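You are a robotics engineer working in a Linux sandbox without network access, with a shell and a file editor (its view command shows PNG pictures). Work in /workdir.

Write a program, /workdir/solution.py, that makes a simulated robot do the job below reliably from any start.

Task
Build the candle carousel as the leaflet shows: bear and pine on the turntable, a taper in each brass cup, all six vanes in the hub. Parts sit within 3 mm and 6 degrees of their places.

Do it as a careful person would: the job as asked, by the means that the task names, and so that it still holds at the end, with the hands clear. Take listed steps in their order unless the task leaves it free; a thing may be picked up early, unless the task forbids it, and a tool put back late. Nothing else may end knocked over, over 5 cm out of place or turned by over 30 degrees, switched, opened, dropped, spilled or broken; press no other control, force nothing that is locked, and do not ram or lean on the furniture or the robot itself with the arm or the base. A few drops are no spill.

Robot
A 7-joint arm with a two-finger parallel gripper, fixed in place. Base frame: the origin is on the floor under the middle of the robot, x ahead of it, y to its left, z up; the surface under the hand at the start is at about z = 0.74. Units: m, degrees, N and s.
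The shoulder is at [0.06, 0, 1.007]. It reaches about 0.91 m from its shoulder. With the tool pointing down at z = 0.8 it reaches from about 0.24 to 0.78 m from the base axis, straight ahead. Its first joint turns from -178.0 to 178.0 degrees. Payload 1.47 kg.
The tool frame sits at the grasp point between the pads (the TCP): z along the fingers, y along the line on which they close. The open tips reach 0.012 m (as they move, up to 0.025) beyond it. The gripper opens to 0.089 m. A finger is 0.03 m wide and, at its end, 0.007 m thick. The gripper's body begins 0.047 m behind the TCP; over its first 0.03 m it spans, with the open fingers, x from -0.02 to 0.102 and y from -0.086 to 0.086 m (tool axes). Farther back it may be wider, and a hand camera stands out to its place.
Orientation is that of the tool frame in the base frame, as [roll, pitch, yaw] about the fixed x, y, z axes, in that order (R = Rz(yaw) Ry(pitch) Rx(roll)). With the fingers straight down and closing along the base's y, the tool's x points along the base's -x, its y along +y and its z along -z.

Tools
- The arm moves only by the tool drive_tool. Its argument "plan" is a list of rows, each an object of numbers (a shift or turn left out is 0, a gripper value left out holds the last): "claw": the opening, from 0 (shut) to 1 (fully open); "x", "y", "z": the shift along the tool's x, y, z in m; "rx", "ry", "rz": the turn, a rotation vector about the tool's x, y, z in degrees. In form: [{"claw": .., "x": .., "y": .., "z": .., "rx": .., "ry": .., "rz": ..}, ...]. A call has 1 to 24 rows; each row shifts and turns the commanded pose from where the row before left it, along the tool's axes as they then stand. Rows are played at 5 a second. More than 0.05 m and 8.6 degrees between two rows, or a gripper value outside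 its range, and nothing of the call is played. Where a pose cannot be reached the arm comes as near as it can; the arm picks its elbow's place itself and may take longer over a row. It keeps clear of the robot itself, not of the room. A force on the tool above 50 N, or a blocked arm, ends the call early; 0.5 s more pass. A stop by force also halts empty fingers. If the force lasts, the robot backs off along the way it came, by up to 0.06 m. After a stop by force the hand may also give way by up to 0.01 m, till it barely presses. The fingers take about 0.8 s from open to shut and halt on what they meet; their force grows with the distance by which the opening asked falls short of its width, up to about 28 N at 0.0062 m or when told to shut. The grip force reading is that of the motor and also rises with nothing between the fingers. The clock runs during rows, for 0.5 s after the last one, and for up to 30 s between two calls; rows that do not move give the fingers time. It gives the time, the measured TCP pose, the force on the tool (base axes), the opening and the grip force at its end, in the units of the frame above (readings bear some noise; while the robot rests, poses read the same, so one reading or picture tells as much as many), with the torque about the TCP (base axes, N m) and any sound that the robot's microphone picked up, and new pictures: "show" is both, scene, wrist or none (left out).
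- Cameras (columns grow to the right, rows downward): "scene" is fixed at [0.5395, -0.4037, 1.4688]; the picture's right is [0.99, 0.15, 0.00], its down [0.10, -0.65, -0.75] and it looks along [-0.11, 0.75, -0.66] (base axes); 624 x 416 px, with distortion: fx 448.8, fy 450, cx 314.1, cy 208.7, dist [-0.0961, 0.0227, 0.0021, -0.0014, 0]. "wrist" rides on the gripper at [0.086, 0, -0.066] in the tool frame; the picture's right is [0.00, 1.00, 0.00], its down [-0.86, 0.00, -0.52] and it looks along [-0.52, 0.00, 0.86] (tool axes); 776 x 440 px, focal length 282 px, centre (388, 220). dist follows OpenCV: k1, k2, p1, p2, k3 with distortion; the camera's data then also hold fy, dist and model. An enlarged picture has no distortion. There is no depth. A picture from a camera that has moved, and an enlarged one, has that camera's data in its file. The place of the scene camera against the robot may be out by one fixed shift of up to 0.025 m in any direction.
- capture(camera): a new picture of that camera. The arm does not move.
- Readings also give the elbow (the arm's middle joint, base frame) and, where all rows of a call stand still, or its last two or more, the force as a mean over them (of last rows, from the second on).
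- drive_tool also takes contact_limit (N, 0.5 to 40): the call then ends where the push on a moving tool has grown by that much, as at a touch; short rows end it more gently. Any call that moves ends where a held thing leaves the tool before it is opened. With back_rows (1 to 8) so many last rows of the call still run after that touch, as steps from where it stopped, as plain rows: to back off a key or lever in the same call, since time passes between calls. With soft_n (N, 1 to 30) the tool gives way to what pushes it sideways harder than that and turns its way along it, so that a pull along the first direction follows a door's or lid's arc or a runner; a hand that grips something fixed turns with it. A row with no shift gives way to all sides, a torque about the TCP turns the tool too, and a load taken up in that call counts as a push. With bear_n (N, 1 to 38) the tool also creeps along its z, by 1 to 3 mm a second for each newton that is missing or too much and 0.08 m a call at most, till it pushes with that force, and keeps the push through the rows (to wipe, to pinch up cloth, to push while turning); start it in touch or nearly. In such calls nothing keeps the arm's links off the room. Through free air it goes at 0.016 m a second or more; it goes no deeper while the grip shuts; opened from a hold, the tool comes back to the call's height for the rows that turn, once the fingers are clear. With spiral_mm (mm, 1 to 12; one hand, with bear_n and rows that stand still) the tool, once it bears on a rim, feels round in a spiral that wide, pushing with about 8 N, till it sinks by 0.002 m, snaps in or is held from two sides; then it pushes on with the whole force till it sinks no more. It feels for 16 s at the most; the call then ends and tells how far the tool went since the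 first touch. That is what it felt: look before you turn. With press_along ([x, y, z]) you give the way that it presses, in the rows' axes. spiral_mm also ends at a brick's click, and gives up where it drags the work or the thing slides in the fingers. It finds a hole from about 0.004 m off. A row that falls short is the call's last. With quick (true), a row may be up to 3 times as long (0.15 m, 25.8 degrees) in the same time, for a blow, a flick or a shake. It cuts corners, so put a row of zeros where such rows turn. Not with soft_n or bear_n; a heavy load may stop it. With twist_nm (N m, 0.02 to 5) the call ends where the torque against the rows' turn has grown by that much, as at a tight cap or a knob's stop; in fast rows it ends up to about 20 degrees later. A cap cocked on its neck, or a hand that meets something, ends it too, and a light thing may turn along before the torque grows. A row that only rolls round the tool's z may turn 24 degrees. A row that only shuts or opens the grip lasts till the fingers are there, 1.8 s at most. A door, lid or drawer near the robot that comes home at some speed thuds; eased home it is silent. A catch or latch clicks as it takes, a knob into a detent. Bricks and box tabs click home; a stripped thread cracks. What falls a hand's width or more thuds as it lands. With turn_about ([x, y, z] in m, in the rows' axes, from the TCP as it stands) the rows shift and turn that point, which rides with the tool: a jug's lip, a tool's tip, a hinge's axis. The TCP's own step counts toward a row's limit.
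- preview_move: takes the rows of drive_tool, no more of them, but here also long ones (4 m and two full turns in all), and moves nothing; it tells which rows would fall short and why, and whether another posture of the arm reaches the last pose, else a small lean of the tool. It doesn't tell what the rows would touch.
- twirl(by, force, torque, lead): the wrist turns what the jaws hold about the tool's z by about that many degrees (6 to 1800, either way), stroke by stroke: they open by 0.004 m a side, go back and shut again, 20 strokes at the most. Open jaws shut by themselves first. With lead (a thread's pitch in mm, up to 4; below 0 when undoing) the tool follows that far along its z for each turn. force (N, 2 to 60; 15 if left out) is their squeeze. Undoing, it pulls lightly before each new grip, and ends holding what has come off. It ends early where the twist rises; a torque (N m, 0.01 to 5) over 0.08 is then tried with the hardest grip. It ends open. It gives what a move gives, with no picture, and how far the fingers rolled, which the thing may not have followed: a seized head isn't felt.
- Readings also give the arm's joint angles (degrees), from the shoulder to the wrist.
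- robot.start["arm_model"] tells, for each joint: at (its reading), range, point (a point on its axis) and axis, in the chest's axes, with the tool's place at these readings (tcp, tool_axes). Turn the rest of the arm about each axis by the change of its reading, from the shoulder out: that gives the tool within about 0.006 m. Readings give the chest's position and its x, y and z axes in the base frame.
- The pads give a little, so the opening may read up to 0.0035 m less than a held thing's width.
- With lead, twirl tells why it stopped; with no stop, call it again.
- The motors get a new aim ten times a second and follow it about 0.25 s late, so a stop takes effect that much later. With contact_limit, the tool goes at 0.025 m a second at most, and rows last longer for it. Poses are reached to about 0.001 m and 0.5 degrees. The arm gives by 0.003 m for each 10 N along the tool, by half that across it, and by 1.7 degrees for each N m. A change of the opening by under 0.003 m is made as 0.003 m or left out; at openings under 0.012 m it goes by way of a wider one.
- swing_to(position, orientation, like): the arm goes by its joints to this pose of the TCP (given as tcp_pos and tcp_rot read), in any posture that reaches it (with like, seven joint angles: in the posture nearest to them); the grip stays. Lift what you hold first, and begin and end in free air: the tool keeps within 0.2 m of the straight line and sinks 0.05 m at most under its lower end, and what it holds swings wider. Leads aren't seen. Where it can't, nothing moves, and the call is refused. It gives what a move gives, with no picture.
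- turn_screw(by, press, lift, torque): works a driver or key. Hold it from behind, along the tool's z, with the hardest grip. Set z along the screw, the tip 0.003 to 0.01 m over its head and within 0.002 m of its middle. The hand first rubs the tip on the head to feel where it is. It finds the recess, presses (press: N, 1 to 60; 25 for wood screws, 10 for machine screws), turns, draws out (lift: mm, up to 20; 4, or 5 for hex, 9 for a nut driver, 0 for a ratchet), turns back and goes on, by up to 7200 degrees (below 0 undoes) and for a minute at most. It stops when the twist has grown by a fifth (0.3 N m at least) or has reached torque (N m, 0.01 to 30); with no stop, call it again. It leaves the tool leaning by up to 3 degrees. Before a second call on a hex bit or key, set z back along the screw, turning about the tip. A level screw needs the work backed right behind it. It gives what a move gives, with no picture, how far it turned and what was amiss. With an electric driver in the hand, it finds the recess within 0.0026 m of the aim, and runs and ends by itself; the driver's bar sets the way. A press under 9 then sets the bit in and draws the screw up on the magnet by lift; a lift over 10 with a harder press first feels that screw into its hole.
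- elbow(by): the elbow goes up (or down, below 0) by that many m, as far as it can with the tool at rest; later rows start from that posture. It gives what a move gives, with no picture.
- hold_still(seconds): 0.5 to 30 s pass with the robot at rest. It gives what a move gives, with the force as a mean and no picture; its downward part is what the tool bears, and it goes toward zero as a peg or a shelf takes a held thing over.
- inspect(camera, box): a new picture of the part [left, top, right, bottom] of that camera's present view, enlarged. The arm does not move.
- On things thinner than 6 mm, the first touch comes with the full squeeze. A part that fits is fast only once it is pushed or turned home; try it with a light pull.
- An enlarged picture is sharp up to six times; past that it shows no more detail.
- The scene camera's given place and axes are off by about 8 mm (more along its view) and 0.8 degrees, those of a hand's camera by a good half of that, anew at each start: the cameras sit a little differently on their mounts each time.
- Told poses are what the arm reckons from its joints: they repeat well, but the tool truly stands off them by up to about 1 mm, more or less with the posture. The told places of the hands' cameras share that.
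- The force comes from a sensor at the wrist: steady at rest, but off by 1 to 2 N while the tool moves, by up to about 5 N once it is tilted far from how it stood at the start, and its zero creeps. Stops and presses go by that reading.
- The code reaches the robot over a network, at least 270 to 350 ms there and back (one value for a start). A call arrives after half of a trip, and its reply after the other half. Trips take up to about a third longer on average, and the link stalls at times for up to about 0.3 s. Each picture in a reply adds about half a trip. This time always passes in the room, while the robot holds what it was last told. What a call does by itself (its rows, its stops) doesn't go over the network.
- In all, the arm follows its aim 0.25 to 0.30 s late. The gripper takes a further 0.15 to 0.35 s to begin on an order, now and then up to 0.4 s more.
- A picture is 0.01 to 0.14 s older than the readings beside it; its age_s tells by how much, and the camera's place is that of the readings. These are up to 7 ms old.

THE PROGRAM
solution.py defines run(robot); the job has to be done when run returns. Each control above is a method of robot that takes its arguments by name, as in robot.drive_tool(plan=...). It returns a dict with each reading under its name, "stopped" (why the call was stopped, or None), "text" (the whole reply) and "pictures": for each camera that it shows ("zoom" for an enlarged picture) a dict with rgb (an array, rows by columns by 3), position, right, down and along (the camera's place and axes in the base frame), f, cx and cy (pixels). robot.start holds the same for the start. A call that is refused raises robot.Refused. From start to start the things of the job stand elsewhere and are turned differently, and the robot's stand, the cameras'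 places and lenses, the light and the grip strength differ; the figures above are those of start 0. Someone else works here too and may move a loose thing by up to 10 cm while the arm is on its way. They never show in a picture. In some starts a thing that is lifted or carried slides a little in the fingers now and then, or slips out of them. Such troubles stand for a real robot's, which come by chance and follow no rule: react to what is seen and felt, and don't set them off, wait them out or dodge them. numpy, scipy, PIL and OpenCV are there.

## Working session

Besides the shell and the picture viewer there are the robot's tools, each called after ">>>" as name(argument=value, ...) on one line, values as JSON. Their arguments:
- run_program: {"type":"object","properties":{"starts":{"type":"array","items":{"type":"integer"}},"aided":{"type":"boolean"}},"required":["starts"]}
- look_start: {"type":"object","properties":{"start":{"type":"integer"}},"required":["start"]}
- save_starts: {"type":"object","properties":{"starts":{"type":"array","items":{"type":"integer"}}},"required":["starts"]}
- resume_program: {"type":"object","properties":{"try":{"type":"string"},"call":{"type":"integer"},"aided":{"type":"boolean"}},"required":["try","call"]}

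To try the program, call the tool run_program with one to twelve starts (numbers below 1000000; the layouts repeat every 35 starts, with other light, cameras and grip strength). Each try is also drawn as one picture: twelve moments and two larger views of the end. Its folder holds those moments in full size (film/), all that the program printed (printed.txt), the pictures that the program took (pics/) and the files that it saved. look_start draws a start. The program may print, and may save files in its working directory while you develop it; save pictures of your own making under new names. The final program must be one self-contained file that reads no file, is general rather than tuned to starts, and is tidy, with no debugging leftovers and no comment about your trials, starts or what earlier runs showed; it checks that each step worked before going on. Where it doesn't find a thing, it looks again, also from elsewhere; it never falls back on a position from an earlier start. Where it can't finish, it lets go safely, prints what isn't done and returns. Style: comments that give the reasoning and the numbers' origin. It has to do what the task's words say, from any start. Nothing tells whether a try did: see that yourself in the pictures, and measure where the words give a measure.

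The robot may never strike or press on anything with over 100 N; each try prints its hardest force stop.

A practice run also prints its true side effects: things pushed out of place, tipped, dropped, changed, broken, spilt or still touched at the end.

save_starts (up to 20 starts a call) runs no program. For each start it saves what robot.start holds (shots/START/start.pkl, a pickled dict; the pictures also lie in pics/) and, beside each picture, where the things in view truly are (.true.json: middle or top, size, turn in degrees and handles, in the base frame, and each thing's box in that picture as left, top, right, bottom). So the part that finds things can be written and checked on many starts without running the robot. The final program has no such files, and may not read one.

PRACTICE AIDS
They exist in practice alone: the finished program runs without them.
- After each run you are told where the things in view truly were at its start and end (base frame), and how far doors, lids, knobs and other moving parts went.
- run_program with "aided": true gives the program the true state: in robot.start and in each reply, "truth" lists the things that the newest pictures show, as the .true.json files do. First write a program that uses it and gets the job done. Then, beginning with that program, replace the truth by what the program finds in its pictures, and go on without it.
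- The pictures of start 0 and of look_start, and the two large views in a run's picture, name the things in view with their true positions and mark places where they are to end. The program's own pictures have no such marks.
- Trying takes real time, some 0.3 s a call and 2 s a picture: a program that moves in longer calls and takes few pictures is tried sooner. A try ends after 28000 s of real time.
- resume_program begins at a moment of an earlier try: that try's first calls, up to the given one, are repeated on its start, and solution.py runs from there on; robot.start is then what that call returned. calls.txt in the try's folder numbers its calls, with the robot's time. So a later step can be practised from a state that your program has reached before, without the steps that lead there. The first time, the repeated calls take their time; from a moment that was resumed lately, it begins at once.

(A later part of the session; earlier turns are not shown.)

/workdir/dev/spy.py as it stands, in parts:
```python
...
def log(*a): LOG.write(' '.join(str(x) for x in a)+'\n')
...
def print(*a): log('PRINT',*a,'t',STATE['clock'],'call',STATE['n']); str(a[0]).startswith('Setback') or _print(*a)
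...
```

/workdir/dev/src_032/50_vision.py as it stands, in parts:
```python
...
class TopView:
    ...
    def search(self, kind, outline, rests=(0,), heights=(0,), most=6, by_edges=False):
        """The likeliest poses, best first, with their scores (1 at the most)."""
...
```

```bash
cd /workdir && cat src/40_arm.py; sed -n 190,228p runs/032_start439/log.txt | cut -c1-220
```

```text
# ---------------------------------------------------------------------------
# The hand and the arm
# ---------------------------------------------------------------------------

FULL_OPENING = 0.089
# The hand camera in the tool frame, as given with the robot (it looks 31 degrees inward).
MOUNT = shift(0.0865, 0, -0.0663) @ rot("y", -31.1) @ rot("z", 90)
# The mast of the robot's stand, from the shoulder; the arm's links stop 0.11 m short of it.
MAST, MAST_GAP = np.array([-0.16, 0.14]), 0.11


def fingertip(opening):
    """How far the tips stand beyond the TCP: 12 mm when open, swinging on 55 mm links."""
    return 0.012 + np.sqrt(0.055 ** 2 - (opening / 2 - 0.009) ** 2) - 0.042


def hand_boxes(opening):
    """Boxes (low corner, high corner) round the half of the hand with y >= 0."""
    y, z = opening / 2 / MM, fingertip(opening) / MM
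    return MM * np.array([
        [(-15, y, z - 40), (15, y + 7, z)],                     # pad
        [(-9, y, z - 52), (9, y + 13, z - 8)],                  # plate behind it
        [(-14, y, z - 52), (14, y + 20, z - 35)],               # its hinge
        [(-16, 0, -47), (16, y + 32, z - 46)],                  # links, widening upward
        [(-16, 0, -105), (16, min(y + 53, 87), z - 54)],
        [(-20, 0, -80), (20, 52, -47)],                         # housing
        [(-28, 0, -152), (28, 52, -77)],
        [(-50, 0, -125), (0, 20, -83)],                         # connector
        [(75, 0, -94), (114, 14, -55)],                         # camera
        [(0, 0, -160), (100, 20, -85)],                         # its bracket
        [(-46, 0, -290), (46, 46, -150)]])                      # wrist


def box_clearance(boxes, points):
    """Distance from the boxes, mirrored in y, to each point (tool frame); below 0 within."""
    folded = np.c_[points[:, 0], np.abs(points[:, 1]), points[:, 2]][:, None]
    low = np.where(boxes[:, 0] == 0, -1, boxes[:, 0]) * (0, 1, 0) + boxes[:, 0] * (1, 0, 1)
    outside = np.maximum(low - folded, folded - boxes[:, 1])
    return (np.sqrt((np.maximum(outside, 0) ** 2).sum(2)) + np.minimum(outside.max(2), 0)).min(1)


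def box_corners(boxes):
    """Eight corners of each box and of its mirror image."""
    pick = np.array(list(itertools.product((0, 1), repeat=3)))
    corners = boxes[:, pick, np.arange(3)]
    return np.r_[corners, corners * (1, -1, 1)]


def pointing_down(yaw, tilt=0.0):
    """Tool axes with x towards `yaw` and the fingers tilted from straight down towards it."""
    return rot("z", yaw) @ rot("x", 180) @ rot("y", tilt)


class Kinematics:
    """The arm's chain from robot.start, for many postures at once (radians)."""

    def __init__(self, start):
        model, chest = start["arm_model"], np.array(start["chest position"])
        self.zero, self.limits = np.radians(model["at"]), np.radians(model["range"])
        self.points, self.axes = model["point"] + chest, unit(np.array(model["axis"]))
        self.tool = pose(Rotation.from_matrix(np.transpose(model["tool_axes"])).as_matrix(),
                         model["tcp"] + chest)
        self.shoulder = self.points[1]
        # Narrower than the joints allow: the elbow stays over the stand and upright; the arm is
        # straight with joint 4 near 22 and folded at 170; a forearm rolled far is near a flip; a
        # wrist bent farther brings the camera against the forearm.
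        self.limits[1:6] = np.radians([(-48, 110), (-55, 55), (27, 168), (-88, 88), (-80, 140)])

    def forward(self, q):
        """Tool poses, and a point on and the direction of each joint's axis."""
        R, t = np.tile(np.eye(3), (len(q), 1, 1)), np.zeros((len(q), 3))
        points, axes = np.zeros((2, len(q), 7, 3))
        for j in range(7):
            points[:, j], axes[:, j] = R @ self.points[j] + t, R @ self.axes[j]
            R = R @ Rotation.from_rotvec(np.outer(q[:, j] - self.zero[j], self.axes[j])).as_matrix()
            t = points[:, j] - R @ self.points[j]
        T = np.tile(np.eye(4), (len(q), 1, 1))
        T[:, :3, :3], T[:, :3, 3] = R, t
        return T @ self.tool, points, axes

    def inverse(self, poses, seed=None):
        """Elbow-up postures for the poses, and the room left to the nearest limit (degrees;
        2 mm from the mast count as one)."""
        poses = np.reshape(poses, (-1, 4, 4))
        if seed is None:
            wrist = poses[:, :3, 3] - 0.25 * poses[:, :3, 2] - self.shoulder
            q = np.tile(np.radians([0, 25, 0, 85, 0, 60, 0]), (len(poses), 1))
            q[:, 0] = np.arctan2(wrist[:, 1], wrist[:, 0])
            left = np.swapaxes(self.forward(q)[0], 1, 2)[:, :3, :3] @ poses[:, :3, :3]
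            q[:, 6] = np.arctan2(left[:, 1, 0] - left[:, 0, 1], left[:, 0, 0] + left[:, 1, 1])
        else:
            q = np.array(seed, float) * np.ones((len(poses), 1))
        # A faint pull keeps the elbow upright (joint 3) and the forearm unrolled (joint 5), and a
        # stronger one keeps joint 1 from turning the upper arm towards the mast.
        pull, farthest = np.array([0, 0, 2e-4, 0, 2e-5, 0, 0]), np.radians(95) * np.eye(7)[0]
        for step in range(24):
            T, points, axes = self.forward(q)
            miss = np.c_[poses[:, :3, 3] - T[:, :3, 3],
                         0.2 * turn_vector(poses[:, :3, :3] @ np.swapaxes(T[:, :3, :3], 1, 2))]
            J = np.concatenate([np.cross(axes, T[:, None, :3, 3] - points), 0.2 * axes], 2)
            weight = (pull + 1e-3 * (q > farthest) * (farthest > 0)) * (step < 18)
            change = np.linalg.solve(J @ np.swapaxes(J, 1, 2) + (weight + 1e-4)[:, None] * np.eye(7),
                                     J @ miss[..., None] - (weight * (q - farthest))[..., None])[..., 0]
            q += change / np.maximum(1, np.abs(change).max(1) / 0.4)[:, None]
            q[:, 3] = np.maximum(q[:, 3], np.radians(23))
        if seed is None:
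            q[:, 6] = wrap(q[:, 6], 2 * np.pi)
        room = np.degrees(np.minimum(q - self.limits[:, 0], self.limits[:, 1] - q)).min(1)
        links = np.concatenate([np.linspace(points[:, j], points[:, j + 2], 8) for j in (1, 3)])
        apart = np.linalg.norm(links[..., :2] - self.shoulder[:2] - MAST, axis=2).min(0)
        room = np.minimum(room, (apart - MAST_GAP) / (2 * MM))
        # With joints 2 and 6 both near 0 the arm is singular, and rows throw it about.
        room = np.minimum(room, np.degrees(np.hypot(q[:, 1], q[:, 5])) - 15)
        return q, np.where(np.linalg.norm(miss, axis=1) < MM, room, -99)

    def swings(self, start, end):
        """Postures that cut a way by the joints into short swings. Where the tool would stray 0.2 m
        from the straight line or sink 0.05 m, swing_to makes for some other posture; these keep
        within 0.4 of both."""
        track = self.forward(np.linspace(start, end, 9))[0][:, :3, 3]
        line = np.linspace(track[0], track[-1], 9)
        if (np.linalg.norm(track - line, axis=1).max() < 0.08 and track[:, 2].min() > line[:, 2].min() - 0.02
                and np.abs(end - start).max() < np.radians(120)):
            return [end]
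        return self.swings(start, (start + end) / 2) + self.swings((start + end) / 2, end)

    def link_spheres(self, q):
        """Centres of 60 mm spheres that cover the forearm and the wrist."""
        points = self.forward(q)[1]
        share = np.linspace(0, 1, 7)[:, None]
        forearm = points[:, None, 3] * (1 - share) + points[:, None, 5] * share
        return np.concatenate([forearm, points[:, None, 5:7].mean(2)], 1)


def between(A, B, step=0.04):
    """Poses along the straight line from A (left out) to B, within a row's limits."""
    distance, angle = gap(A, B)
    count = int(max(1, np.ceil(distance / step), np.ceil(angle / 8)))
    change = np.r_[B[:3, 3] - A[:3, 3], turn_vector(B[:3, :3] @ A[:3, :3].T)]
    return [nudge(A, change * (k + 1) / count) for k in range(count)]


class Arm:
    """Moves the tool. Rows count from the commanded pose, so that is tracked as `aim`.

    The tool stands off its told pose by up to 1 mm, with the posture. Each picture tells
    where it is by the camera's reckoning, and `error` carries that on to the moves nearby.
    """

    def __init__(self, robot):
        self.robot, self.chain = robot, Kinematics(robot.start)
        self.load, self.error = None, np.eye(4)
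        self.slips = []  # where parts have left the fingers
        self.note(robot.start)
        self.aim = self.pose

    def note(self, reply):
        self.pose = pose(Rotation.from_euler("xyz", reply["tcp_rot"], degrees=True).as_matrix(),
                         reply["tcp_pos"]) @ self.error
        self.joints, self.opening = np.radians(reply["joint angles"]), reply["width"]
        return reply["stopped"]

    def correct(self, tool):
        change = inv(self.pose) @ tool
        self.pose, self.aim, self.error = tool, self.aim @ change, self.error @ change

    def follow(self, poses, **options):
        """Play the poses as rows. Tells whether a touch ended them early."""
        poses = [T for A, B in zip([self.aim, *poses], poses) for T in between(A, B, 0.045)]
        for first in range(0, len(poses), 24):
            batch, rows = poses[first:first + 24], []
            for A, B in zip([self.aim, *batch], batch):
                step = inv(A) @ B
                values = np.r_[step[:3, 3], np.degrees(turn_vector(step[:3, :3]))]
                rows.append(dict(zip(("x", "y", "z", "rx", "ry", "rz"), values.tolist())))
            stopped = self.note(self.robot.drive_tool(plan=rows, **options))
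            if stopped:
                # The aim stays on the rows' line, as far along it as the tool got.
                line = [T for A, B in zip([self.aim, *batch], batch) for T in between(A, B, MM / 4)]
                batch = [min(line, key=lambda T: np.dot(gap(T, self.pose), (1, 0.002)))]
            if self.arrive(batch[-1], stopped, "contact_limit" in options):
                return True
        return False

    def arrive(self, aim, stopped, feeling=False):
        """Take stock after a move. Beyond the joints' dead band (1 mm, 0.5 degrees) the
        reading is trusted over the tracked aim, whose small errors add up on long ways."""
        distance, angle = gap(aim, self.pose)
        self.aim = pose((self.pose if angle > 0.8 else aim)[:3, :3],
                        (self.pose if distance > 1.5 * MM else aim)[:3, 3])
        if self.load and ("left" in str(stopped) or self.opening < 3 * MM):
            name, self.load = self.load.kind.name, None
            self.slips.append(self.pose[:3, 3])
            raise Setback(f"the {name} slipped out of the fingers")
        if (stopped and not feeling) or distance > 12 * MM or angle > 4:
            raise Setback(f"the arm fell short: {stopped or 'out of reach'}")
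        return bool(stopped)

    def move(self, goal, step=0.04, **options):
        return self.follow(between(self.aim, goal, step) + [goal], **options)

    def settle(self, goal):
        """Come closer over or under the goal than the joints' dead band allows in one move."""
        self.move(goal, 4 * MM)
        for _ in range(3):
            miss = goal[:3, 3] - self.pose[:3, 3]
            if np.hypot(*miss[:2]) < 0.35 * MM:
                break
            self.move(shift(*miss[:2]) @ self.aim)

    def swing(self, goal, joints):
        """Go by the joints, which also undoes the elbow's drift; by rows if that is refused."""
        angles = Rotation.from_matrix(goal[:3, :3]).as_euler("xyz", degrees=True)
        try:
            reply = self.robot.swing_to(position=goal[:3, 3].tolist(), orientation=angles.tolist(),
                                        like=np.degrees(joints).tolist())
        except self.robot.Refused:
            way = self.chain.forward(np.linspace(self.joints, joints, 12)[1:-1])[0]
            self.follow([*way, goal])
        else:
            self.error = np.eye(4)
            self.arrive(goal, self.note(reply))
            if np.abs(np.subtract(*self.chain.link_spheres(np.array([self.joints, joints])))).max() > 0.08:
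                raise Setback("the arm took another posture than was asked for")

    def grip(self, opening):
        """Open or shut the fingers; the second row gives them time to come to rest."""
        claw = float(np.clip(opening / FULL_OPENING, 0, 1))
        self.note(self.robot.drive_tool(plan=[{"claw": claw}, {"claw": claw}]))

    def wait(self):
        """Stand still for a moment, to learn whether the load is still there."""
        self.arrive(self.aim, self.note(self.robot.hold_still(seconds=0.5)))
STEP pine t 227.3 call 120
    plan pine cost 8.1 5.4s grasp [-18.1, 0.0, 44.6] [180.0, -40.0, 0.0] w8.0 seat [432.3, 310.8, 774.1] [0.2, 0.1, 47.2]
  study pine [137.6, 675.2, 739.9] [0.0, -0.0, 85.9]
      #121 swing t234.8 n0 [0.3131, 0.4088, 0.9716] [-180.0, 9.7, 49.2] w0.0164 F[-0.1, 0.1, -0.4] q[53, 10, 5, 103, 1, 77, 8] ''
      #122 swing t237.2 n0 [0.1301, 0.5993, 0.9716] [179.9, -10.1, 83.4] w0.0164 F[-0.1, -0.2, -0.6] q[81, 18, 2, 96, -1, 56, 1] ''
      #123 swing t239.3 n0 [0.1286, 0.5994, 0.8836] [179.9, -10.1, 83.4] w0.0164 F[0.0, 0.1, -0.4] q[81, 23, 3, 103, -2, 43, 1] ''
      #124 inspect [0, 0, 776, 440]
      #125 inspect [319, 69, 449, 143]
      #126 swing t242.2 n0 [0.0712, 0.635, 0.8746] [-179.9, 9.8, 113.6] w0.0164 F[0.0, 0.1, -0.3] q[89, 47, 2, 62, -5, 80, -22] ''
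      #127 inspect [0, 0, 776, 440]
      #128 inspect [425, 111, 594, 207]
    refit pine s0.76 seen2.9/4 moved [0.1 0.3 0.1] 0.8deg   0.1s
    plan pine cost 8.1 4.2s grasp [-18.1, 0.0, 44.6] [180.0, -40.0, 0.0] w8.0 seat [432.3, 310.8, 774.1] [0.2, 0.1, 47.2]
  take
      #129 drive t248.9 n2 [0.0714, 0.6351, 0.875] [-179.9, 9.7, 113.5] w0.0164 F[0.1, 0.1, -0.2] q[89, 47, 2, 62, -5, 80, -22] ''
      #130 swing t250.3 n0 [0.0717, 0.6353, 0.9131] [-179.9, 9.7, 113.5] w0.0164 F[0.3, -0.3, -0.5] q[89, 46, 2, 58, -5, 86, -22] ''
      #131 swing t253.0 n0 [0.1334, 0.6289, 0.9134] [-180.0, -40.0, 85.0] w0.0164 F[-0.2, -0.3, -0.8] q[81, 18, 3, 123, 7, -1, -9] ''
      #132 swing t254.6 n0 [0.1338, 0.629, 0.8395] [-180.0, -39.8, 85.1] w0.0164 F[-0.3, -0.4, -0.6] q[79, 28, 6, 123, 6, -11, -9] ''
      #133 inspect [321, 194, 450, 267]
    refit pine s0.67 seen3.6/5 moved [-0.1 -0.   0. ] 0.3deg   0.1s
      #134 drive t256.4 n2 [0.1333, 0.6295, 0.8195] [-180.0, -39.8, 84.6] w0.0164 F[-0.3, -0.1, -0.8] q[80, 31, 5, 123, 6, -13, -8] ''
      #135 drive t259.3 n10 [0.1364, 0.6587, 0.7857] [-180.0, -39.8, 84.6] w0.0164 F[-0.2, -0.2, -0.8] q[80, 40, 4, 114, 6, -14, -8] ''
      #136 drive t260.9 n2 [0.1364, 0.6586, 0.7856] [-180.0, -39.8, 84.6] w0.0081 F[-0.3, -0.2, -1.1] q[80, 40, 4, 114, 6, -14, -8] ''
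      #137 drive t264.0 n10 [0.1355, 0.6587, 0.8258] [-180.0, -39.8, 84.6] w0.0081 F[-0.6, 0.0, -0.7] q[81, 34, 3, 116, 7, -9, -8] ''
      #138 inspect [296, 231, 473, 331]
    hold pine s0.24 seen0.05 vs expected [0.0, 0.0, -0.0] [0.0, 0.0, 0.0]  
    plan pine cost 4.7 0.1s grasp [-17.4, 0.0, 45.4] [180.0, -40.0, 0.0] w8.1 seat [432.3, 310.8, 774.1] [0.2, 0.1, 47.2]
  approach
      #139 swing t267.0 n0 [0.136, 0.6584, 0.9899] [-180.0, -39.8, 84.6] w0.0081 F[-0.6, -0.1, -1.0] q[85, 15, -2, 112, 4, 13, -5] ''
      #140 swing t268.9 n0 [0.4384, 0.2799, 0.9883] [180.0, -39.9, 47.0] w0.0081 F[-0.6, 0.1, -0.8] q[41, -20, -3, 150, 27, 11, -34] ''
  find_carousel
      #141 inspect [0, 0, 776, 440]
    hold pine s0.18 seen0.04 vs expected [0.0, -0.0, 0.0] [0.0, 0.0, -0.0]  
    refit base s0.68 seen0.6/1 moved [-1.8  0.1 -0. ] 0.0deg   0.0s
    refit turntable s0.73 seen0.5/1 moved [ 0.1 -0.2 -0.2] 1.4deg misfit 0.4mm 0.2deg  0.0s
      #142 inspect [236, 207, 467, 337]
    hold pine s0.15 seen0.05 vs expected [-0.0, -0.0, 0.0] [0.0, 0.0, -0.0]  
    refit turntable s0.78 seen0.5/1 moved [ 0.2 -0.1 -0.1] 1.5deg misfit 0.6mm 0.2deg  0.0s
      #143 drive t275.3 n22 [0.4328, 0.2848, 0.8863] [180.0, -39.9, 46.9] w0.0081 F[-0.2, 0.2, -0.9] q[124, -17, -75, 151, 62, -16, -70] ''
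```

```bash
cd /workdir && sed -n 330,630p src/70_planning.py
```

```text
    def plan(self, part, to_seat=True):
        """Straight to a seat if that goes well, else to a place where the part is easier to take."""
        if part is self.arm.load:
            grasps = [Grasp(inv(part.local), inv(part.local), self.arm.opening, 0, part.firm)]
        else:
            grasps = [grasp for grasp, _ in over_table(grasps_of(part.kind, lean(part.pose) > 45), part.pose)]
            if part.kind is VANE and self.scene.host(part):
                # Pads that turn the shank flat would wedge the peg in its hole.
                grasps = [grasp for grasp in grasps if abs(grasp.tool[2, 1]) < 0.05]
        seats = self.seat_goals(part.kind) if to_seat else []
        direct = self.transfer(part, [(grasp, seats) for grasp in grasps if grasp.firm])
        if direct.cost < DETOUR:
            return direct
        onward = functools.lru_cache(None)(lambda side: self.onward(part, side))
        spots = functools.lru_cache(None)(lambda side: self.table_spots(part, side, onward(side).grasp))
        relay = self.transfer(part, [(grasp, self.table_goals(part, grasp, spots)) for grasp in grasps], 80)
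        # What is awkward about the seat itself will be just as awkward after the detour.
        relay = relay._replace(cost=relay.cost + DETOUR + min(onward(0).cost, 3 * DETOUR))
        return direct if direct.cost < relay.cost else relay

    def onward(self, part, side):
        """How a part on this side is best taken from the bare table: to its seat, or to a better side."""
        kind, rest = part.kind, shift(z=TABLE) @ part.kind.rests[side]
        grasps = [grasp._replace(cost=grasp.cost + cost)
                  for grasp, cost in over_table(grasps_of(kind, side > 0), rest)]
        if side:
            best = min(grasps, key=lambda grasp: grasp.cost + (landings(kind, grasp) or [(99,)])[0][0])
            return NO_PLAN._replace(grasp=best)
        seats = self.seat_goals(kind)
        plan = self.transfer(part, [(grasp, seats) for grasp in grasps if grasp.firm], held=True)
        return plan._replace(grasp=plan.grasp or grasps[0])

    def seat_goals(self, kind):
        """The places that the next part of this kind may take, in each turn that it may have."""
        homes, base = self.scene.open_seats(kind), self.scene.one(BASE)
        if kind is VANE:
            # As in the leaflet: every other socket first, so that the hub stays in balance.
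            threes = [[home for home in homes if any(home[1] is seat for seat in SOCKETS[k::2])]
                      for k in (0, 1)]
            homes = next((three for three in threes if 0 < len(three) < 3), homes)
        top = max(thing.corners[:, 2].max() for thing in self.scene.family(base))
        step, goals = 30 if kind in (TURNTABLE, TAPER) else kind.period, []
        for (parent, seat), spin in itertools.product(homes, spins(step, 360)):
            askew = wrap(heading(spin), 180) * (kind is TURNTABLE)
            if kind in PLAY:
                # With its rings to the arm's left and right, the turntable offers both alike; turned
                # so, the hub has no socket straight away from the arm, where the wrist's range ends.
                spin = rot("z", self.bearing(base.centre)[0] + 90 - heading(parent.pose)) @ spin
            T = parent.pose @ seat @ spin
            rise = max(top - apply(T, kind.nose)[2], kind.entry) + 0.025
            outward = unit((T - parent.pose)[:3, 3] * (1, 1, 0)) * (kind in (BEAR, PINE, TAPER))
            goals.append(Goal(T, rise, (askew / 40) ** 2, (parent, seat), spin, outward))
        return goals

    def free_spots(self, part, count=4):
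        """Places well within the table, at an easy reach and far from other things."""
        cloud = Space(self.scene, part).swept.cloud
        x, y = np.meshgrid(*2 * [np.arange(-0.7, 0.7, 0.02)])
        reach, places = np.hypot(x, y).ravel(), np.c_[x.ravel(), y.ravel()] + self.chain.shoulder[:2]
        free = np.minimum(cKDTree(cloud[:, :2]).query(places)[0], -beyond(self.scene.outline, places))
        free -= np.linalg.norm((part.kind.shape.corners - part.kind.shape.centre)[:, :2], axis=1).max()
        worth = np.minimum(free, 0.07) - 2 * (reach - 0.45) ** 2
        worth[(free < 0.02) | (reach < 0.3) | (reach > 0.68)] = -np.inf
        spots = []
        while len(spots) < count and worth.max() > -np.inf:
            spots.append((places[worth.argmax()], 20 * (0.07 - worth.max())))
            worth[np.linalg.norm(places - spots[-1][0], axis=1) < 0.08] = -np.inf
        return spots

    def table_spots(self, part, side, onward):
        """(frame, cost) on the bare table. Best are those that leave a part on this side turned so
        that the arm can take it from there with the onward grasp."""
        kind, rest, space = part.kind, part.kind.rests[side], Space(self.scene, part)
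        rest = shift(*-apply(rest, kind.shape.centre)[:2]) @ rest
        spots = [(shift(*place, TABLE) @ spin, cost) for place, cost in self.free_spots(part)
                 for spin in spins(30, 360)]
        tools = np.reshape([frame @ rest @ onward.tool for frame, _ in spots], (-1, 4, 4))
        later = [min(cost + self.station_cost(space, tool, joints, onward, 0.05), 10)
                 for tool, joints, cost in zip(tools, *self.postures(tools))]
        # To put it back as it lies would gain nothing.
        return [(frame, cost + min(more - min(later), 8) + 8 * alike(kind, frame @ rest, part.pose, 0.03, 20))
                for (frame, cost), more in zip(spots, later)]

    def table_goals(self, part, grasp, spots):
        ways = landings(part.kind, grasp)
        if part is self.arm.load:
            # As a last resort it is put down as it hangs, with the fingers just clear of the table.
            hand = apply(self.arm.pose, box_corners(padded_boxes(opened(grasp))))
            lowest = min(hand[..., 2].min() - 3 * MM, part.corners[:, 2].min())
            ways.append((40, 0, shift(*-part.centre[:2], -lowest) @ part.pose))
        return [Goal(frame @ T, 0.05, cost + spot_cost)
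                for cost, side, T in ways for frame, spot_cost in spots(side)]

    def strokes(self, part):
        """Shifts along the table that bring a part into the open and run it into nothing, the best
        first. Open is 30 mm from other things, away from the carousel and the table's edges."""
        space, points = Space(self.scene, part), some(part.cloud, 200)

        def crowding(offset):
            centre = part.centre + offset
            return (np.clip(1 - space.tree.query(points + offset)[0] / 0.03, 0, 1).mean()
                    + 5 * max(0, 0.19 - np.linalg.norm((centre - self.scene.one(BASE).centre)[:2]))
                    + 5 * max(0, beyond(self.scene.outline, centre) + 0.06)
                    + 5 * max(0, abs(self.bearing(centre)[1] - 0.5) - 0.2))

        def depth(offset):
            return max(0, *(-shape.clearance(apply(inv(T), points + offset)).min()
                            for shape, T in self.scene.bodies(part)))

        def cost(offset):
            # A round part that lies would roll away from a push across its axis.
            rolling = abs(np.cross(part.pose[:3, 2], unit(offset))[2]) * (part.kind in (TAPER, HUB))
            jammed = sum(np.linalg.norm(place - part.centre) < 0.02 and direction @ unit(offset) > 0.8
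                         for place, direction in self.jams)
            return crowding(offset) + np.linalg.norm(offset) + rolling + jammed

        offsets = [offset for length in (0.03, 0.055, 0.08) for offset in level(circle(length, 72), 0)]
        present, leeway = crowding(0), depth(0) + 1.5 * MM
        for offset in sorted(offsets, key=cost):
            if crowding(offset) < present and all(depth(share * offset) < leeway
                                                  for share in (1, 0.75, 0.5, 0.3, 0.15)):
                yield offset

    def push_start(self, part, stroke):
        """A tool pose with the shut fingertips just behind a part, in line with its centre of mass and
        with room all along the stroke; None if there is none."""
        space, points, boxes = Space(self.scene, part), some(part.cloud, 300), hand_boxes(0)
        middle, ahead = apply(part.pose, part.kind.shape.mass_centre)[:2], unit(stroke)
        leans = [spin @ rot("y", tilt) @ inv(spin) for spin in spins(45, 360) for tilt in (20, 40)]
        tools, awkward = [], []
        for leaning, spin, height in itertools.product([np.eye(4), *leans], spins(45, 360), (4, 9, 15)):
            T = leaning @ rot("z", np.degrees(np.arctan2(ahead[1], ahead[0]))) @ spin @ DOWNWARD
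            tips = apply(T, box_corners(boxes[:1]).reshape(-1, 3))
            lowest = tips[tips[:, 2] < tips[:, 2].min() + 2 * MM].mean(0)
            tools.append(shift(*np.r_[middle, points[:, 2].min() + height * MM] - lowest) @ T)
            # Low down and with a flat side of the tips, the push is least likely to tip or turn it.
            awkward.append(lean(leaning) / 20 + height / 10 + abs(wrap(heading(spin), 90)) / 45)

        @functools.lru_cache(None)
        def backed(index):
            """The pose drawn back till it is 5 mm clear of the part, if it meets the part at all."""
            poses = [shift(*-back * ahead) @ tools[index] for back in np.arange(0.12, 0, -3 * MM)]
            rooms = np.array([box_clearance(boxes[:3], apply(inv(T), points)).min() for T in poses])
            near = np.argmax(rooms < 5 * MM)
            return poses[near - 1] if near and rooms[near:near + 5].min() < -MM else None

        def extra(index):
            if backed(index) is None:
                return np.inf
            way = [shift(*share * stroke + up * UP) @ backed(index) for share, up
                   in ((0, 0), (0.25, 0), (0.5, 0), (0.75, 0), (1, 0), (0, 0.025), (0, 0.05), (1, 0.05))]
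            room = min(space.for_hand(T, 0) for T in way)
            if room < MM:
                return np.inf
            postures, reach = self.reach(way, way[0])
            if space.for_points(self.chain.link_spheres(postures).reshape(-1, 3), 0.06) < 0.01:
                return np.inf
            return tightness(room) / 2 + posture_cost(postures, reach).max()

        index, _ = cheapest(self.postures(np.array(tools))[1] + awkward, extra, len(tools))
        return None if index is None else backed(index)

    def view_point(self, points, things, distance, earlier, turned=False):
        """A tool pose from which the camera sees the points (of these things) from
        a new side or, with turned, with the hand turned anew."""
        centre, tools, sights = (points.min(0) + points.max(0)) / 2, [], []
        rays = unit(np.array([(0, 0, 1), (0, -0.4, 1), (0.45, -0.2, 1), (-0.45, -0.2, 1)]))
        for yaw, tilt, ray, back in itertools.product(range(-150, 151, 30), (-10, 10, 30, 50), rays,
                                                      (distance, distance + 0.08)):
            T = pointing_down(self.bearing(centre)[0] + yaw, tilt)
            sights.append((T @ MOUNT)[:3, :3] @ ray)
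            tools.append(shift(*(centre - back * sights[-1] - (T @ MOUNT)[:3, 3])) @ T)
        tools, sights = np.array(tools), np.array(sights)
        joints, costs = self.postures(tools)
        costs += 0.3 * np.abs(joints - self.arm.joints).max(1) + 2.5 * (1 + sights[:, 2])
        costs[1::2] += 1
        for view in earlier:
            apart = np.arccos(np.clip(sights @ unit(centre - view.camera[:3, 3]), -1, 1))
            costs += 3 * np.clip(1 - apart / np.radians(40), 0, 1)
            costs += 4 * turned * np.clip(tools[:, :3, 0] @ view.tool[:3, 0], 0, 1)
        space, bodies, load = Space(self.scene).swept, self.scene.bodies(*things), self.arm.load
        probes, hand = some(points, 30), hand_shape(round(self.arm.opening / MM))

        def extra(index):
            tool = tools[index]
            if self.room_at(space, joints[index:index + 1])[0] < 0.035:
                return np.inf
            own = [(hand, tool)] + ([(load.kind.shape, tool @ load.local)] if load else [])
            return 4 * hidden(probes, (tool @ MOUNT)[:3, 3], bodies + own).mean()

        index, _ = cheapest(costs, extra, 300)
        if index is None:
            raise OutOfSight("there is no place to look from")
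        return tools[index]

    def room_at(self, space, joints):
        """The room for hand, forearm and load in each posture."""
        rooms, load = [], self.arm.load
        for tool, links in zip(self.chain.forward(joints)[0], self.chain.link_spheres(joints)):
            rooms.append(min(space.for_hand(tool, self.arm.opening), space.for_points(links, 0.06)))
            if load:
                points = apply(tool @ load.local, some(load.kind.shape.cloud, 300))
                rooms[-1] = min(rooms[-1], space.for_points(points))
        return np.array(rooms)

    def above(self, joints, height, aside=(0, 0)):
        """A posture with the tool shifted aside and raised to that height, if it is lower: nearly so
        where the reach allows that, else by leaning the whole arm back at the shoulder."""
        tool = shift(*aside) @ self.chain.forward(joints[None])[0][0]
        if height < tool[2, 3] + 0.01:
            return []
        outward = unit((tool[:3, 3] - self.chain.shoulder) * (1, 1, 0))
        found, room = self.chain.inverse([shift(*(out * outward + (height - tool[2, 3]) * UP)) @ tool
                                          for out in (0, -0.03, 0.03, -0.06, 0.06)], joints)
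        leaning = np.tile(joints, (60, 1))
        leaning[:, 1] = np.linspace(joints[1], self.chain.limits[1, 0], 60)
        leaning = leaning[self.chain.forward(leaning)[0][:, 2, 3] > height]
        return [*found[room > 1], *leaning][:1]

    def safe_height(self, start, end):
        """The tool's height for passing over all that someone might have pushed into its way."""
        track, load = self.chain.forward(np.linspace(start, end, 12))[0], self.arm.load
        own = box_corners(hand_boxes(self.arm.opening)).reshape(-1, 3)
        own = np.r_[own, apply(load.local, load.kind.shape.corners)] if load else own
        # Within 0.2 m of the track: 0.1 for the push and 0.1 for the hand.
        near = cKDTree(track[:, :2, 3])
        tops = [thing.corners[:, 2].max() for thing in self.scene.things
                if thing.kind is not LEAFLET and near.query(thing.corners[:, :2])[0].min() < 0.2]
        return max(tops, default=TABLE) - (track[:, 2, :3] @ own.T).min() + 0.025

    def squeeze(self, way, space):
        """From 0 where a way keeps the room wanted, 30 mm and less near its ends, to 1 where it
        keeps only half of that."""
        steps = np.vstack([way[0]] + [np.linspace(a, b, 2 + int((np.abs(b - a) * SWEEP).max() / 0.02))[1:]
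                                      for a, b in zip(way, way[1:])])
        track, rooms = self.chain.forward(steps)[0][:, :3, 3], self.room_at(space, steps)
        away, ends = np.linalg.norm(track[:, None] - track[[0, -1]], axis=2), rooms[[0, -1]]
        wanted = np.minimum((ends - 0.3 * np.abs(ends) + 0.1 * away).min(1), 0.03)
        return max(0, ((wanted - rooms) / (np.maximum(wanted / 2, 0) + MM)).max())

    def roomiest(self, ways, space):
        """The first of these ways that has its room, else the least squeezed, else None. If that
        can be, it also keeps clear of wherever the hub's vanes may spin."""
        best, least = None, np.inf
        for way in ways:
            squeeze = self.squeeze(way, space)
            if squeeze < 1 and space.swept is not space:
                squeeze = (squeeze + min(self.squeeze(way, space.swept), 1)) / 2
            if squeeze < min(least, 1):
                best, least = way, squeeze
            if least < 0.05:
                break
        return best

    def ways_up(self, joints, height):
        """Ways from a posture to that height: straight up, or first aside from under the carousel."""
        tool, edges = self.chain.forward(joints[None])[0][0], self.scene.outline
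        # A part that slips bounces by about half of its fall, so it rises to 0.15 m within the table.
        too_near = np.clip(edges @ (*tool[:2, 3], 1) + 0.15, 0, 0.12) if self.arm.load else np.zeros(4)
        if too_near.any():
            yield [joints, *self.above(joints, height, -too_near @ edges[:, :2])]
        yield [joints, *self.above(joints, height)]
        for base in self.scene.all(BASE):
            away = unit((tool[:3, 3] - base.centre) * (1, 1, 0))
            aside = [shift(*apply(rot("z", angle), length * away)) @ tool
                     for length in (0.05, 0.1, 0.15) for angle in fan(0, 55)]
            steps, room = self.chain.inverse(aside, joints)
            yield from ([joints, step, *self.above(step, height)] for step in steps[room > 1])

    def route(self, joints):
        """Postures to swing through: the lowest way up, over and down that is safe. Low, since a part
        that slips falls least."""
        space = Space(self.scene)

        def over(height):
            up, down = (self.roomiest(self.ways_up(end, height), space) or [end]
                        for end in (self.arm.joints, joints))
            return up + down[::-1]

        safe = self.safe_height(self.arm.joints, joints)
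        way = self.roomiest((over(safe + more) for more in (0, 0.05, 0.1, 0.16, 0.24, -0.06, -0.12)), space)
        if way is None:
            raise Setback("there is no free way for the arm")
        return [q for a, b in zip(way, way[1:]) for q in self.chain.swings(a, b)]

    def reach(self, tools, station=None):
        """Postures for tool poses and their room; near a station, in the posture planned for it."""
        return self.chain.inverse(tools, None if station is None else self.chain.inverse(station)[0])

    def travel(self, goal, station=None):
        (joints,), (room,) = self.reach(goal, station)
        if room < 0:
            raise Setback("the place is out of reach")
        for q in self.route(joints)[:-1]:
            self.arm.swing(self.chain.forward(q[None])[0][0], q)
        self.arm.swing(goal, joints)
```

```bash
cd /workdir && grep -n "force\|50 N\|'.\+'$" runs/032_start448/log.txt | grep -v "''$" | cut -c1-240 | head -20; cat runs/032_start448/printed.txt | head; grep -n -i "force" runs/032_start448/calls.txt | head
```

```text
The carousel is built.
```

```bash
cd /workdir && cat dev/spy.py | head -60; python3 - <<'EOF'
import re
for i,l in enumerate(open('runs/032_start448/log.txt')):
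    m=re.search(r'F\[([^\]]*)\]',l)
    if m:
        f=[float(x) for x in m.group(1).split(',')]
        if max(map(abs,f))>5 or not l.rstrip().endswith("''"): print(i+1,l.rstrip()[:250])
EOF
head -5 runs/032_start448/calls.txt | cut -c1-200; ls runs/032_start448
```

```text
# ---- development logging ----
import pickle, traceback, time, sys
np.set_printoptions(precision=1,suppress=True,linewidth=200)
LOG=open('log.txt','w',buffering=1); STATE=dict(n=0,clock=0,truth=[],shots=[],depth=0)
def log(*a): LOG.write(' '.join(str(x) for x in a)+'\n')
def eul(T): return Rotation.from_matrix(T[:3,:3]).as_euler('xyz',degrees=True)
def ps(T): return f"{(T[:3,3]*1e3).round(1).tolist()} {eul(T).round(1).tolist()}"
TN={'vane':'carousel vane','candle block':'block','vane holder':'holder'}
def versus(kind,T):
    c=apply(T,kind.shape.centre if kind is not TAPER else (0,0,.0425)); t=[t for t in STATE['truth'] if TN.get(kind.name,kind.name) in t['name']]
    if not t: return ''
    t=min(t,key=lambda t:np.linalg.norm(c-t['centre']))
    return f"TRUTH d{(c-t['centre'])*1e3} yaw {wrap(heading(T)-t['yaw'],kind.period or 1):.0f} tilt {lean(T):.0f}/{t['tilt']}"
class Spy:
    def __init__(s,robot): s.robot=robot; s.start=robot.start; s.Refused=robot.Refused
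    def __getattr__(s,name):
        def call(**kw):
            STATE['n']+=1; n=STATE['n']
            try: r=getattr(s.robot,name)(**kw)
            except s.Refused as e:
                log(f'      #{n} {name} REFUSED {e}'); raise
            if r.get('truth'): STATE['truth']=r['truth']
            if 'tcp_pos' in r:
                STATE['clock']=r['clock']
                log(f"      #{n} {name[:5]} t{r['clock']} n{len(kw.get('plan',[]))} {r['tcp_pos']} {r['tcp_rot']} w{r['width']} F{r['wrist_force']} q{[round(x) for x in r['joint angles']]} {r['text'][:r['text'].find('clock')][:200]!r}"+(f" SOUND {r['text'][r['text'].find('sound'):][:80]!r}" if 'sound' in r['text'] else ''))
            else: log(f"      #{n} {name} {kw.get('box')}")
            return r
        return call
def trace(cls,name,before=None,after=None):
    f=getattr(cls,name)
    def g(self,*a,**k):
        t0=time.process_time(); x=before(self,*a,**k) if before else None
        r=f(self,*a,**k)
        if after: after(self,r,x,time.process_time()-t0,*a,**k)
        return r
    setattr(cls,name,g)
def dump(): pickle.dump(STATE['shots'],open('shots.pkl','wb'))
def snapshot(self,v,x,dt,*a,**k):
    L=self.arm.load
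    STATE['shots'].append(dict(n=STATE['n'],tool=v.tool,opening=self.arm.opening,lens=self.lens.correction,hue=self.lens.table_hue,told=v.told,f=v.f,centre=v.centre,outline=self.scene.outline,strangers=self.scene.strangers,
        things=[(t.kind.name,t.pose,t.parent is not None) for t in self.scene.things],load=L and (L.kind.name,L.local,self.expected_hold),truth=STATE['truth'],joints=self.arm.joints))
trace(Lookout,'picture',after=snapshot)
def refitted(self,F,T0,dt,thing,views):
    log(f"    refit {thing.kind.name} s{F.support:.2f} seen{F.seen:.1f}/{len(views)} moved {(F.pose-T0)[:3,3]*1e3} {gap(F.pose,T0)[1]:.1f}deg",
        f"misfit {thing.misfit(thing.parent.pose@thing.seat)[0]*1e3:.1f}mm {thing.misfit(thing.parent.pose@thing.seat)[1]:.1f}deg" if thing.parent else '',versus(thing.kind,F.pose),f'{dt:.1f}s')
trace(Scene,'refit',lambda s,t,v:t.pose,refitted)
trace(Scene,'reconsider',after=lambda s,F,x,dt,t,f,top:log(f"  reconsider {t.kind.name} {f.support:.2f}->{F.support:.2f} {versus(t.kind,F.pose)} {dt:.0f}s"))
trace(Scene,'search',lambda s,*a:len(s.things),lambda s,r,n,dt,kind,top,e:log(f"    search {kind.name} effort{e} +{len(s.things)-n} {dt:.0f}s",[ps(t.pose) for t in s.things[n:]]))
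def held(self,r,x,dt,view):
    L=self.arm.load; F=fit(L.kind.shape,L.pose,[type('V',(View,),{'__init__':lambda s:s.__dict__.update(view.__dict__,own=view.own[:1])})()],reaches=(),others=self.scene.bodies())
    D=L.local@inv(x); log(f"    hold {L.kind.name} s{F.support:.2f} seen{F.seen:.2f} vs expected {ps(D)} {'SLID' if x is not self.expected_hold else ''} {versus(L.kind,L.pose)}")
trace(Lookout,'check_hold',lambda s,v:s.expected_hold,held)
def planned(self,P,x,dt,part,*a,**k):
    log(f"    plan {part.kind.name} cost {P.cost:.1f} {dt:.1f}s",*(() if P.grasp is None else (f"grasp {ps(P.grasp.tool)} w{P.grasp.width*1e3:.1f}",'seat' if P.goal.home else 'TABLE',ps(P.goal.pose))))
trace(Planner,'plan',after=planned)
trace(Lookout,'calibrate',after=lambda s,r,x,dt,v:log('  calibrated',ps(s.lens.correction),s.scene.one(BASE) and versus(BASE,s.scene.one(BASE).pose)))
trace(Lookout,'calibrate_near',after=lambda s,r,x,dt:log('  calibrated near',ps(s.lens.correction)))
trace(Lookout,'survey',lambda s:log('SURVEY t',STATE['clock']),lambda s,r,x,dt:(dump(),log(f'  surveyed {dt:.0f}s missing',[k.name for k in s.scene.missing()],'strangers',len(s.scene.strangers)//10)))
950       #543 drive t1041.9 n2 [0.4452, 0.0223, 0.7785] [-179.0, -16.9, -92.3] w0.0081 F[0.6, -0.3, 5.1] q[8, 8, 1, 143, -30, 35, 127] ''
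1 1.1 s drive_tool
2 2.2 s swing_to
3 4.2 s drive_tool
4 7.1 s swing_to
5 7.4 s inspect
calls.txt
film
film.png
log.txt
pics
printed.txt
shots.pkl
solution.py
```

```bash
cd /workdir && sed -n 925,975p runs/032_start448/log.txt | cut -c1-260
```

```text
    plan vane cost 13.2 3.7s grasp [20.0, -11.4, 24.2] [148.0, 0.0, 180.0] w13.0 TABLE [-11.3, 520.8, 752.5] [-32.0, 8.7, -2.5]
  study vane [445.2, -4.4, 752.6] [-31.8, 9.0, 87.9]
      #526 swing t1010.6 n0 [0.491, -0.0146, 0.9902] [179.7, -10.1, 126.6] w0.0159 F[0.0, -0.1, -0.3] q[-6, -3, 0, 116, 8, 74, -135] ''
      #527 swing t1012.2 n0 [0.4908, -0.0143, 0.862] [180.0, -10.1, 126.8] w0.0159 F[0.0, -0.1, -0.3] q[-5, 6, 0, 128, 9, 54, -138] ''
      #528 inspect [0, 0, 776, 440]
      #529 inspect [208, 0, 575, 208]
      #530 swing t1014.9 n0 [0.4906, -0.0133, 0.9868] [179.9, -10.0, 126.8] w0.0159 F[-0.1, 0.2, -0.8] q[-5, -3, 0, 116, 8, 74, -135] ''
      #531 swing t1017.2 n0 [0.5131, 0.0832, 0.9866] [-179.8, 9.9, 126.9] w0.0159 F[-0.2, 0.0, -0.3] q[14, -5, 0, 121, -10, 61, -108] ''
      #532 swing t1019.4 n0 [0.5129, 0.0837, 0.8537] [179.9, 9.9, 126.9] w0.0159 F[-0.2, 0.0, -0.4] q[14, 5, 0, 132, -14, 39, -103] ''
      #533 inspect [0, 0, 776, 440]
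      #534 inspect [90, 48, 443, 248]
    refit vane s0.86 seen3.5/4 moved [ 0.1 -0.2 -0.7] 1.0deg   0.1s
    refit vane holder s0.97 seen0.2/4 moved [ 0.5  0.2 -0. ] 0.0deg   0.0s
    refit candle block s0.75 seen1.7/4 moved [ 0.1 -0.2 -0.1] 0.0deg   0.1s
    plan vane cost 13.3 3.6s grasp [23.0, -11.3, 24.0] [147.7, -6.8, -175.7] w13.0 TABLE [-4.8, 495.1, 752.5] [-32.0, 8.7, 27.5]
  take
      #535 drive t1025.7 n2 [0.5129, 0.0836, 0.8537] [179.9, 9.9, 126.9] w0.0213 F[-0.1, -0.1, -0.3] q[14, 5, 0, 132, -14, 39, -103] ''
      #536 swing t1027.4 n0 [0.5131, 0.0832, 0.9891] [179.7, 10.0, 126.8] w0.0213 F[0.4, 0.1, -0.5] q[14, -6, 1, 121, -10, 61, -108] ''
      #537 swing t1030.6 n0 [0.4777, 0.0591, 0.9892] [167.6, 1.0, 17.3] w0.0213 F[0.3, 0.0, -0.3] q[12, -10, 2, 125, -13, 66, 2] ''
      #538 swing t1034.0 n0 [0.4426, 0.0345, 0.9889] [-179.4, -16.3, -92.0] w0.0213 F[-0.1, 0.0, -0.4] q[11, -15, 3, 129, -16, 70, 112] ''
      #539 swing t1035.5 n0 [0.4428, 0.0351, 0.838] [-179.4, -16.5, -92.2] w0.0213 F[0.2, -0.2, -0.2] q[9, -1, 3, 142, -23, 45, 122] ''
      #540 inspect [221, 164, 553, 352]
    refit vane s0.85 seen4.3/5 moved [-0.1  0.1  0.1] 0.1deg   0.1s
      #541 drive t1037.3 n2 [0.4432, 0.0346, 0.8181] [-179.4, -16.4, -92.2] w0.0213 F[0.0, 0.0, -0.1] q[9, 2, 3, 142, -25, 42, 123] ''
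      #542 drive t1040.3 n11 [0.4434, 0.0221, 0.7747] [-179.3, -16.4, -92.2] w0.0213 F[0.1, 0.0, -0.3] q[8, 8, 1, 143, -30, 34, 127] ''
      #543 drive t1041.9 n2 [0.4452, 0.0223, 0.7785] [-179.0, -16.9, -92.3] w0.0081 F[0.6, -0.3, 5.1] q[8, 8, 1, 143, -30, 35, 127] ''
      #544 drive t1045.2 n12 [0.4429, 0.0216, 0.83] [-179.3, -16.9, -92.2] w0.0081 F[0.0, 0.1, -0.4] q[8, 0, 2, 143, -25, 44, 121] ''
      #545 inspect [162, 183, 616, 440]
    hold vane s0.45 seen0.50 vs expected [-0.4, 0.1, 1.4] [0.2, 1.5, 0.2]  
    plan vane cost 10.8 1.1s grasp [23.2, -0.1, 29.0] [179.8, -6.5, -179.8] w8.1 TABLE [-11.5, 520.3, 753.0] [-23.8, 4.9, -1.5]
  put_down
      #546 swing t1049.5 n0 [0.5123, 0.09, 1.0114] [-179.1, -17.1, -92.2] w0.0081 F[0.0, 0.0, -0.2] q[13, 1, 6, 109, -17, 76, 116] ''
      #547 swing t1052.5 n0 [0.386, 0.4132, 1.022] [173.9, 13.8, 38.7] w0.0081 F[0.1, 0.0, -0.2] q[52, 24, 2, 75, -3, 96, 14] ''
      #548 swing t1055.7 n0 [0.0428, 0.5594, 1.0116] [-156.1, -10.9, 176.1] w0.0081 F[0.1, 0.2, -0.5] q[85, 47, 4, 41, 9, 116, -88] ''
      #549 swing t1058.3 n0 [0.0138, 0.5315, 0.8274] [-156.1, -11.0, 176.2] w0.0081 F[0.0, 0.1, 0.0] q[90, 40, -1, 82, 12, 82, -93] ''
      #550 drive t1063.7 n22 [0.0152, 0.5323, 0.7778] [-156.1, -11.0, 176.2] w0.0081 F[0.3, -0.1, 0.6] q[90, 44, 0, 84, 12, 76, -94] ''
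      #551 drive t1065.3 n2 [0.0152, 0.5323, 0.7779] [-156.1, -11.0, 176.2] w0.0159 F[0.1, -0.1, -0.1] q[90, 44, 0, 84, 12, 76, -94] ''
      #552 drive t1067.5 n7 [0.0247, 0.5494, 0.8379] [-156.1, -11.0, 176.3] w0.0159 F[0.2, -0.1, -0.4] q[88, 43, 1, 75, 11, 86, -93] ''
  NOT built 10s cpu
STEP vane t 1067.5 call 552
    plan vane cost 1.9 1.3s grasp [20.0, -3.4, 30.1] [172.0, 0.0, -180.0] w9.4 seat [290.1, 299.8, 920.2] [-0.3, 0.3, -160.0]
  study vane [-10.2, 522.1, 752.5] [-32.0, 8.7, -2.6]
      #553 swing t1070.5 n0 [0.0246, 0.5505, 0.9948] [-156.3, -11.0, 176.2] w0.0159 F[-0.2, -0.1, -0.1] q[86, 40, 4, 54, 10, 109, -88] ''
      #554 swing t1072.3 n0 [0.1164, 0.5238, 0.9945] [179.9, -10.1, -177.9] w0.0159 F[0.2, 0.2, -0.4] q[78, 12, 2, 98, 10, 72, -105] ''
      #555 swing t1073.7 n0 [0.1168, 0.5246, 0.8623] [180.0, -10.1, -177.9] w0.0159 F[0.4, -0.2, 0.0] q[76, 19, 4, 110, 10, 53, -108] ''
      #556 inspect [0, 0, 776, 440]
      #557 inspect [178, 0, 588, 232]
      #558 swing t1076.2 n0 [0.1176, 0.5249, 0.9905] [179.9, -10.0, -177.9] w0.0159 F[0.3, -0.3, -0.3] q[74, 12, 6, 98, 9, 72, -105] ''
      #559 swing t1078.0 n0 [0.0263, 0.4969, 0.9913] [-180.0, 9.9, -117.7] w0.0159 F[0.0, 0.0, 0.0] q[80, -2, 16, 117, -6, 56, -143] ''
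      #560 swing t1079.5 n0 [0.0271, 0.4965, 0.8457] [-180.0, 9.7, -118.0] w0.0159 F[0.1, -0.3, -0.3] q[91, 10, 4, 128, -11, 34, -138] ''
      #561 inspect [0, 0, 776, 440]
```

```bash
cd /workdir && python3 - <<'EOF'
import re,glob
for f in sorted(glob.glob('runs/0[23][0-9]_start*/log.txt')):
    if int(f[5:8])<27: continue
    prev=None; out=[]
    for i,l in enumerate(open(f)):
        m=re.search(r'#(\d+) (\w+) t\S+ n(\d+) .* q\[([^\]]*)\]',l)
        if m:
            q=[int(x) for x in m.group(4).split(',')]
            if prev and m.group(2)=='drive' and abs(q[2]-prev[2])>20: out.append(f"#{m.group(1)} n{m.group(3)} {prev}->{q}")
            prev=q
    if out: print(f[5:-8]); print('\n'.join('   '+o for o in out))
EOF
cat dev/rb.py
```

```text
027_start289
   #214 n24 [85, 6, 9, 116, -49, 51, -86]->[64, 48, -16, 45, 9, 122, -6]
028_start331
   #316 n14 [77, 29, 2, 93, -7, 44, 48]->[86, -3, -26, 152, 41, -33, -25]
   #319 n11 [86, -3, -26, 152, 41, -33, -25]->[44, -3, -5, 119, -1, 54, 2]
029_start355
   #170 n11 [53, 22, -1, 106, 36, 39, -68]->[16, -1, 33, 150, 22, -31, -13]
032_start439
   #143 n22 [41, -20, -3, 150, 27, 11, -34]->[124, -17, -75, 151, 62, -16, -70]
   #145 n12 [124, -17, -75, 151, 62, -16, -70]->[149, -31, -99, 153, 48, -32, -64]
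   #151 n7 [153, -36, -104, 153, 46, -38, -64]->[124, -23, -72, 157, 60, -24, -67]
from ov import *
def builder_at(run,n):
    A=shots(run); s=A[max(k for k in A if k<=n)]
    st=pickle.load(open(f"/workdir/shots/{int(run.split('start')[1])%35}/start.pkl",'rb')); st.setdefault('stopped',None)
    class R: start=st; Refused=KeyError
    B=Builder(R); S=scene_of(s); B.scene.things,B.scene.outline,B.scene.strangers=S.things,S.outline,S.strangers; B.scene.adopt(); B.arm.joints=s['joints']
    return B
```

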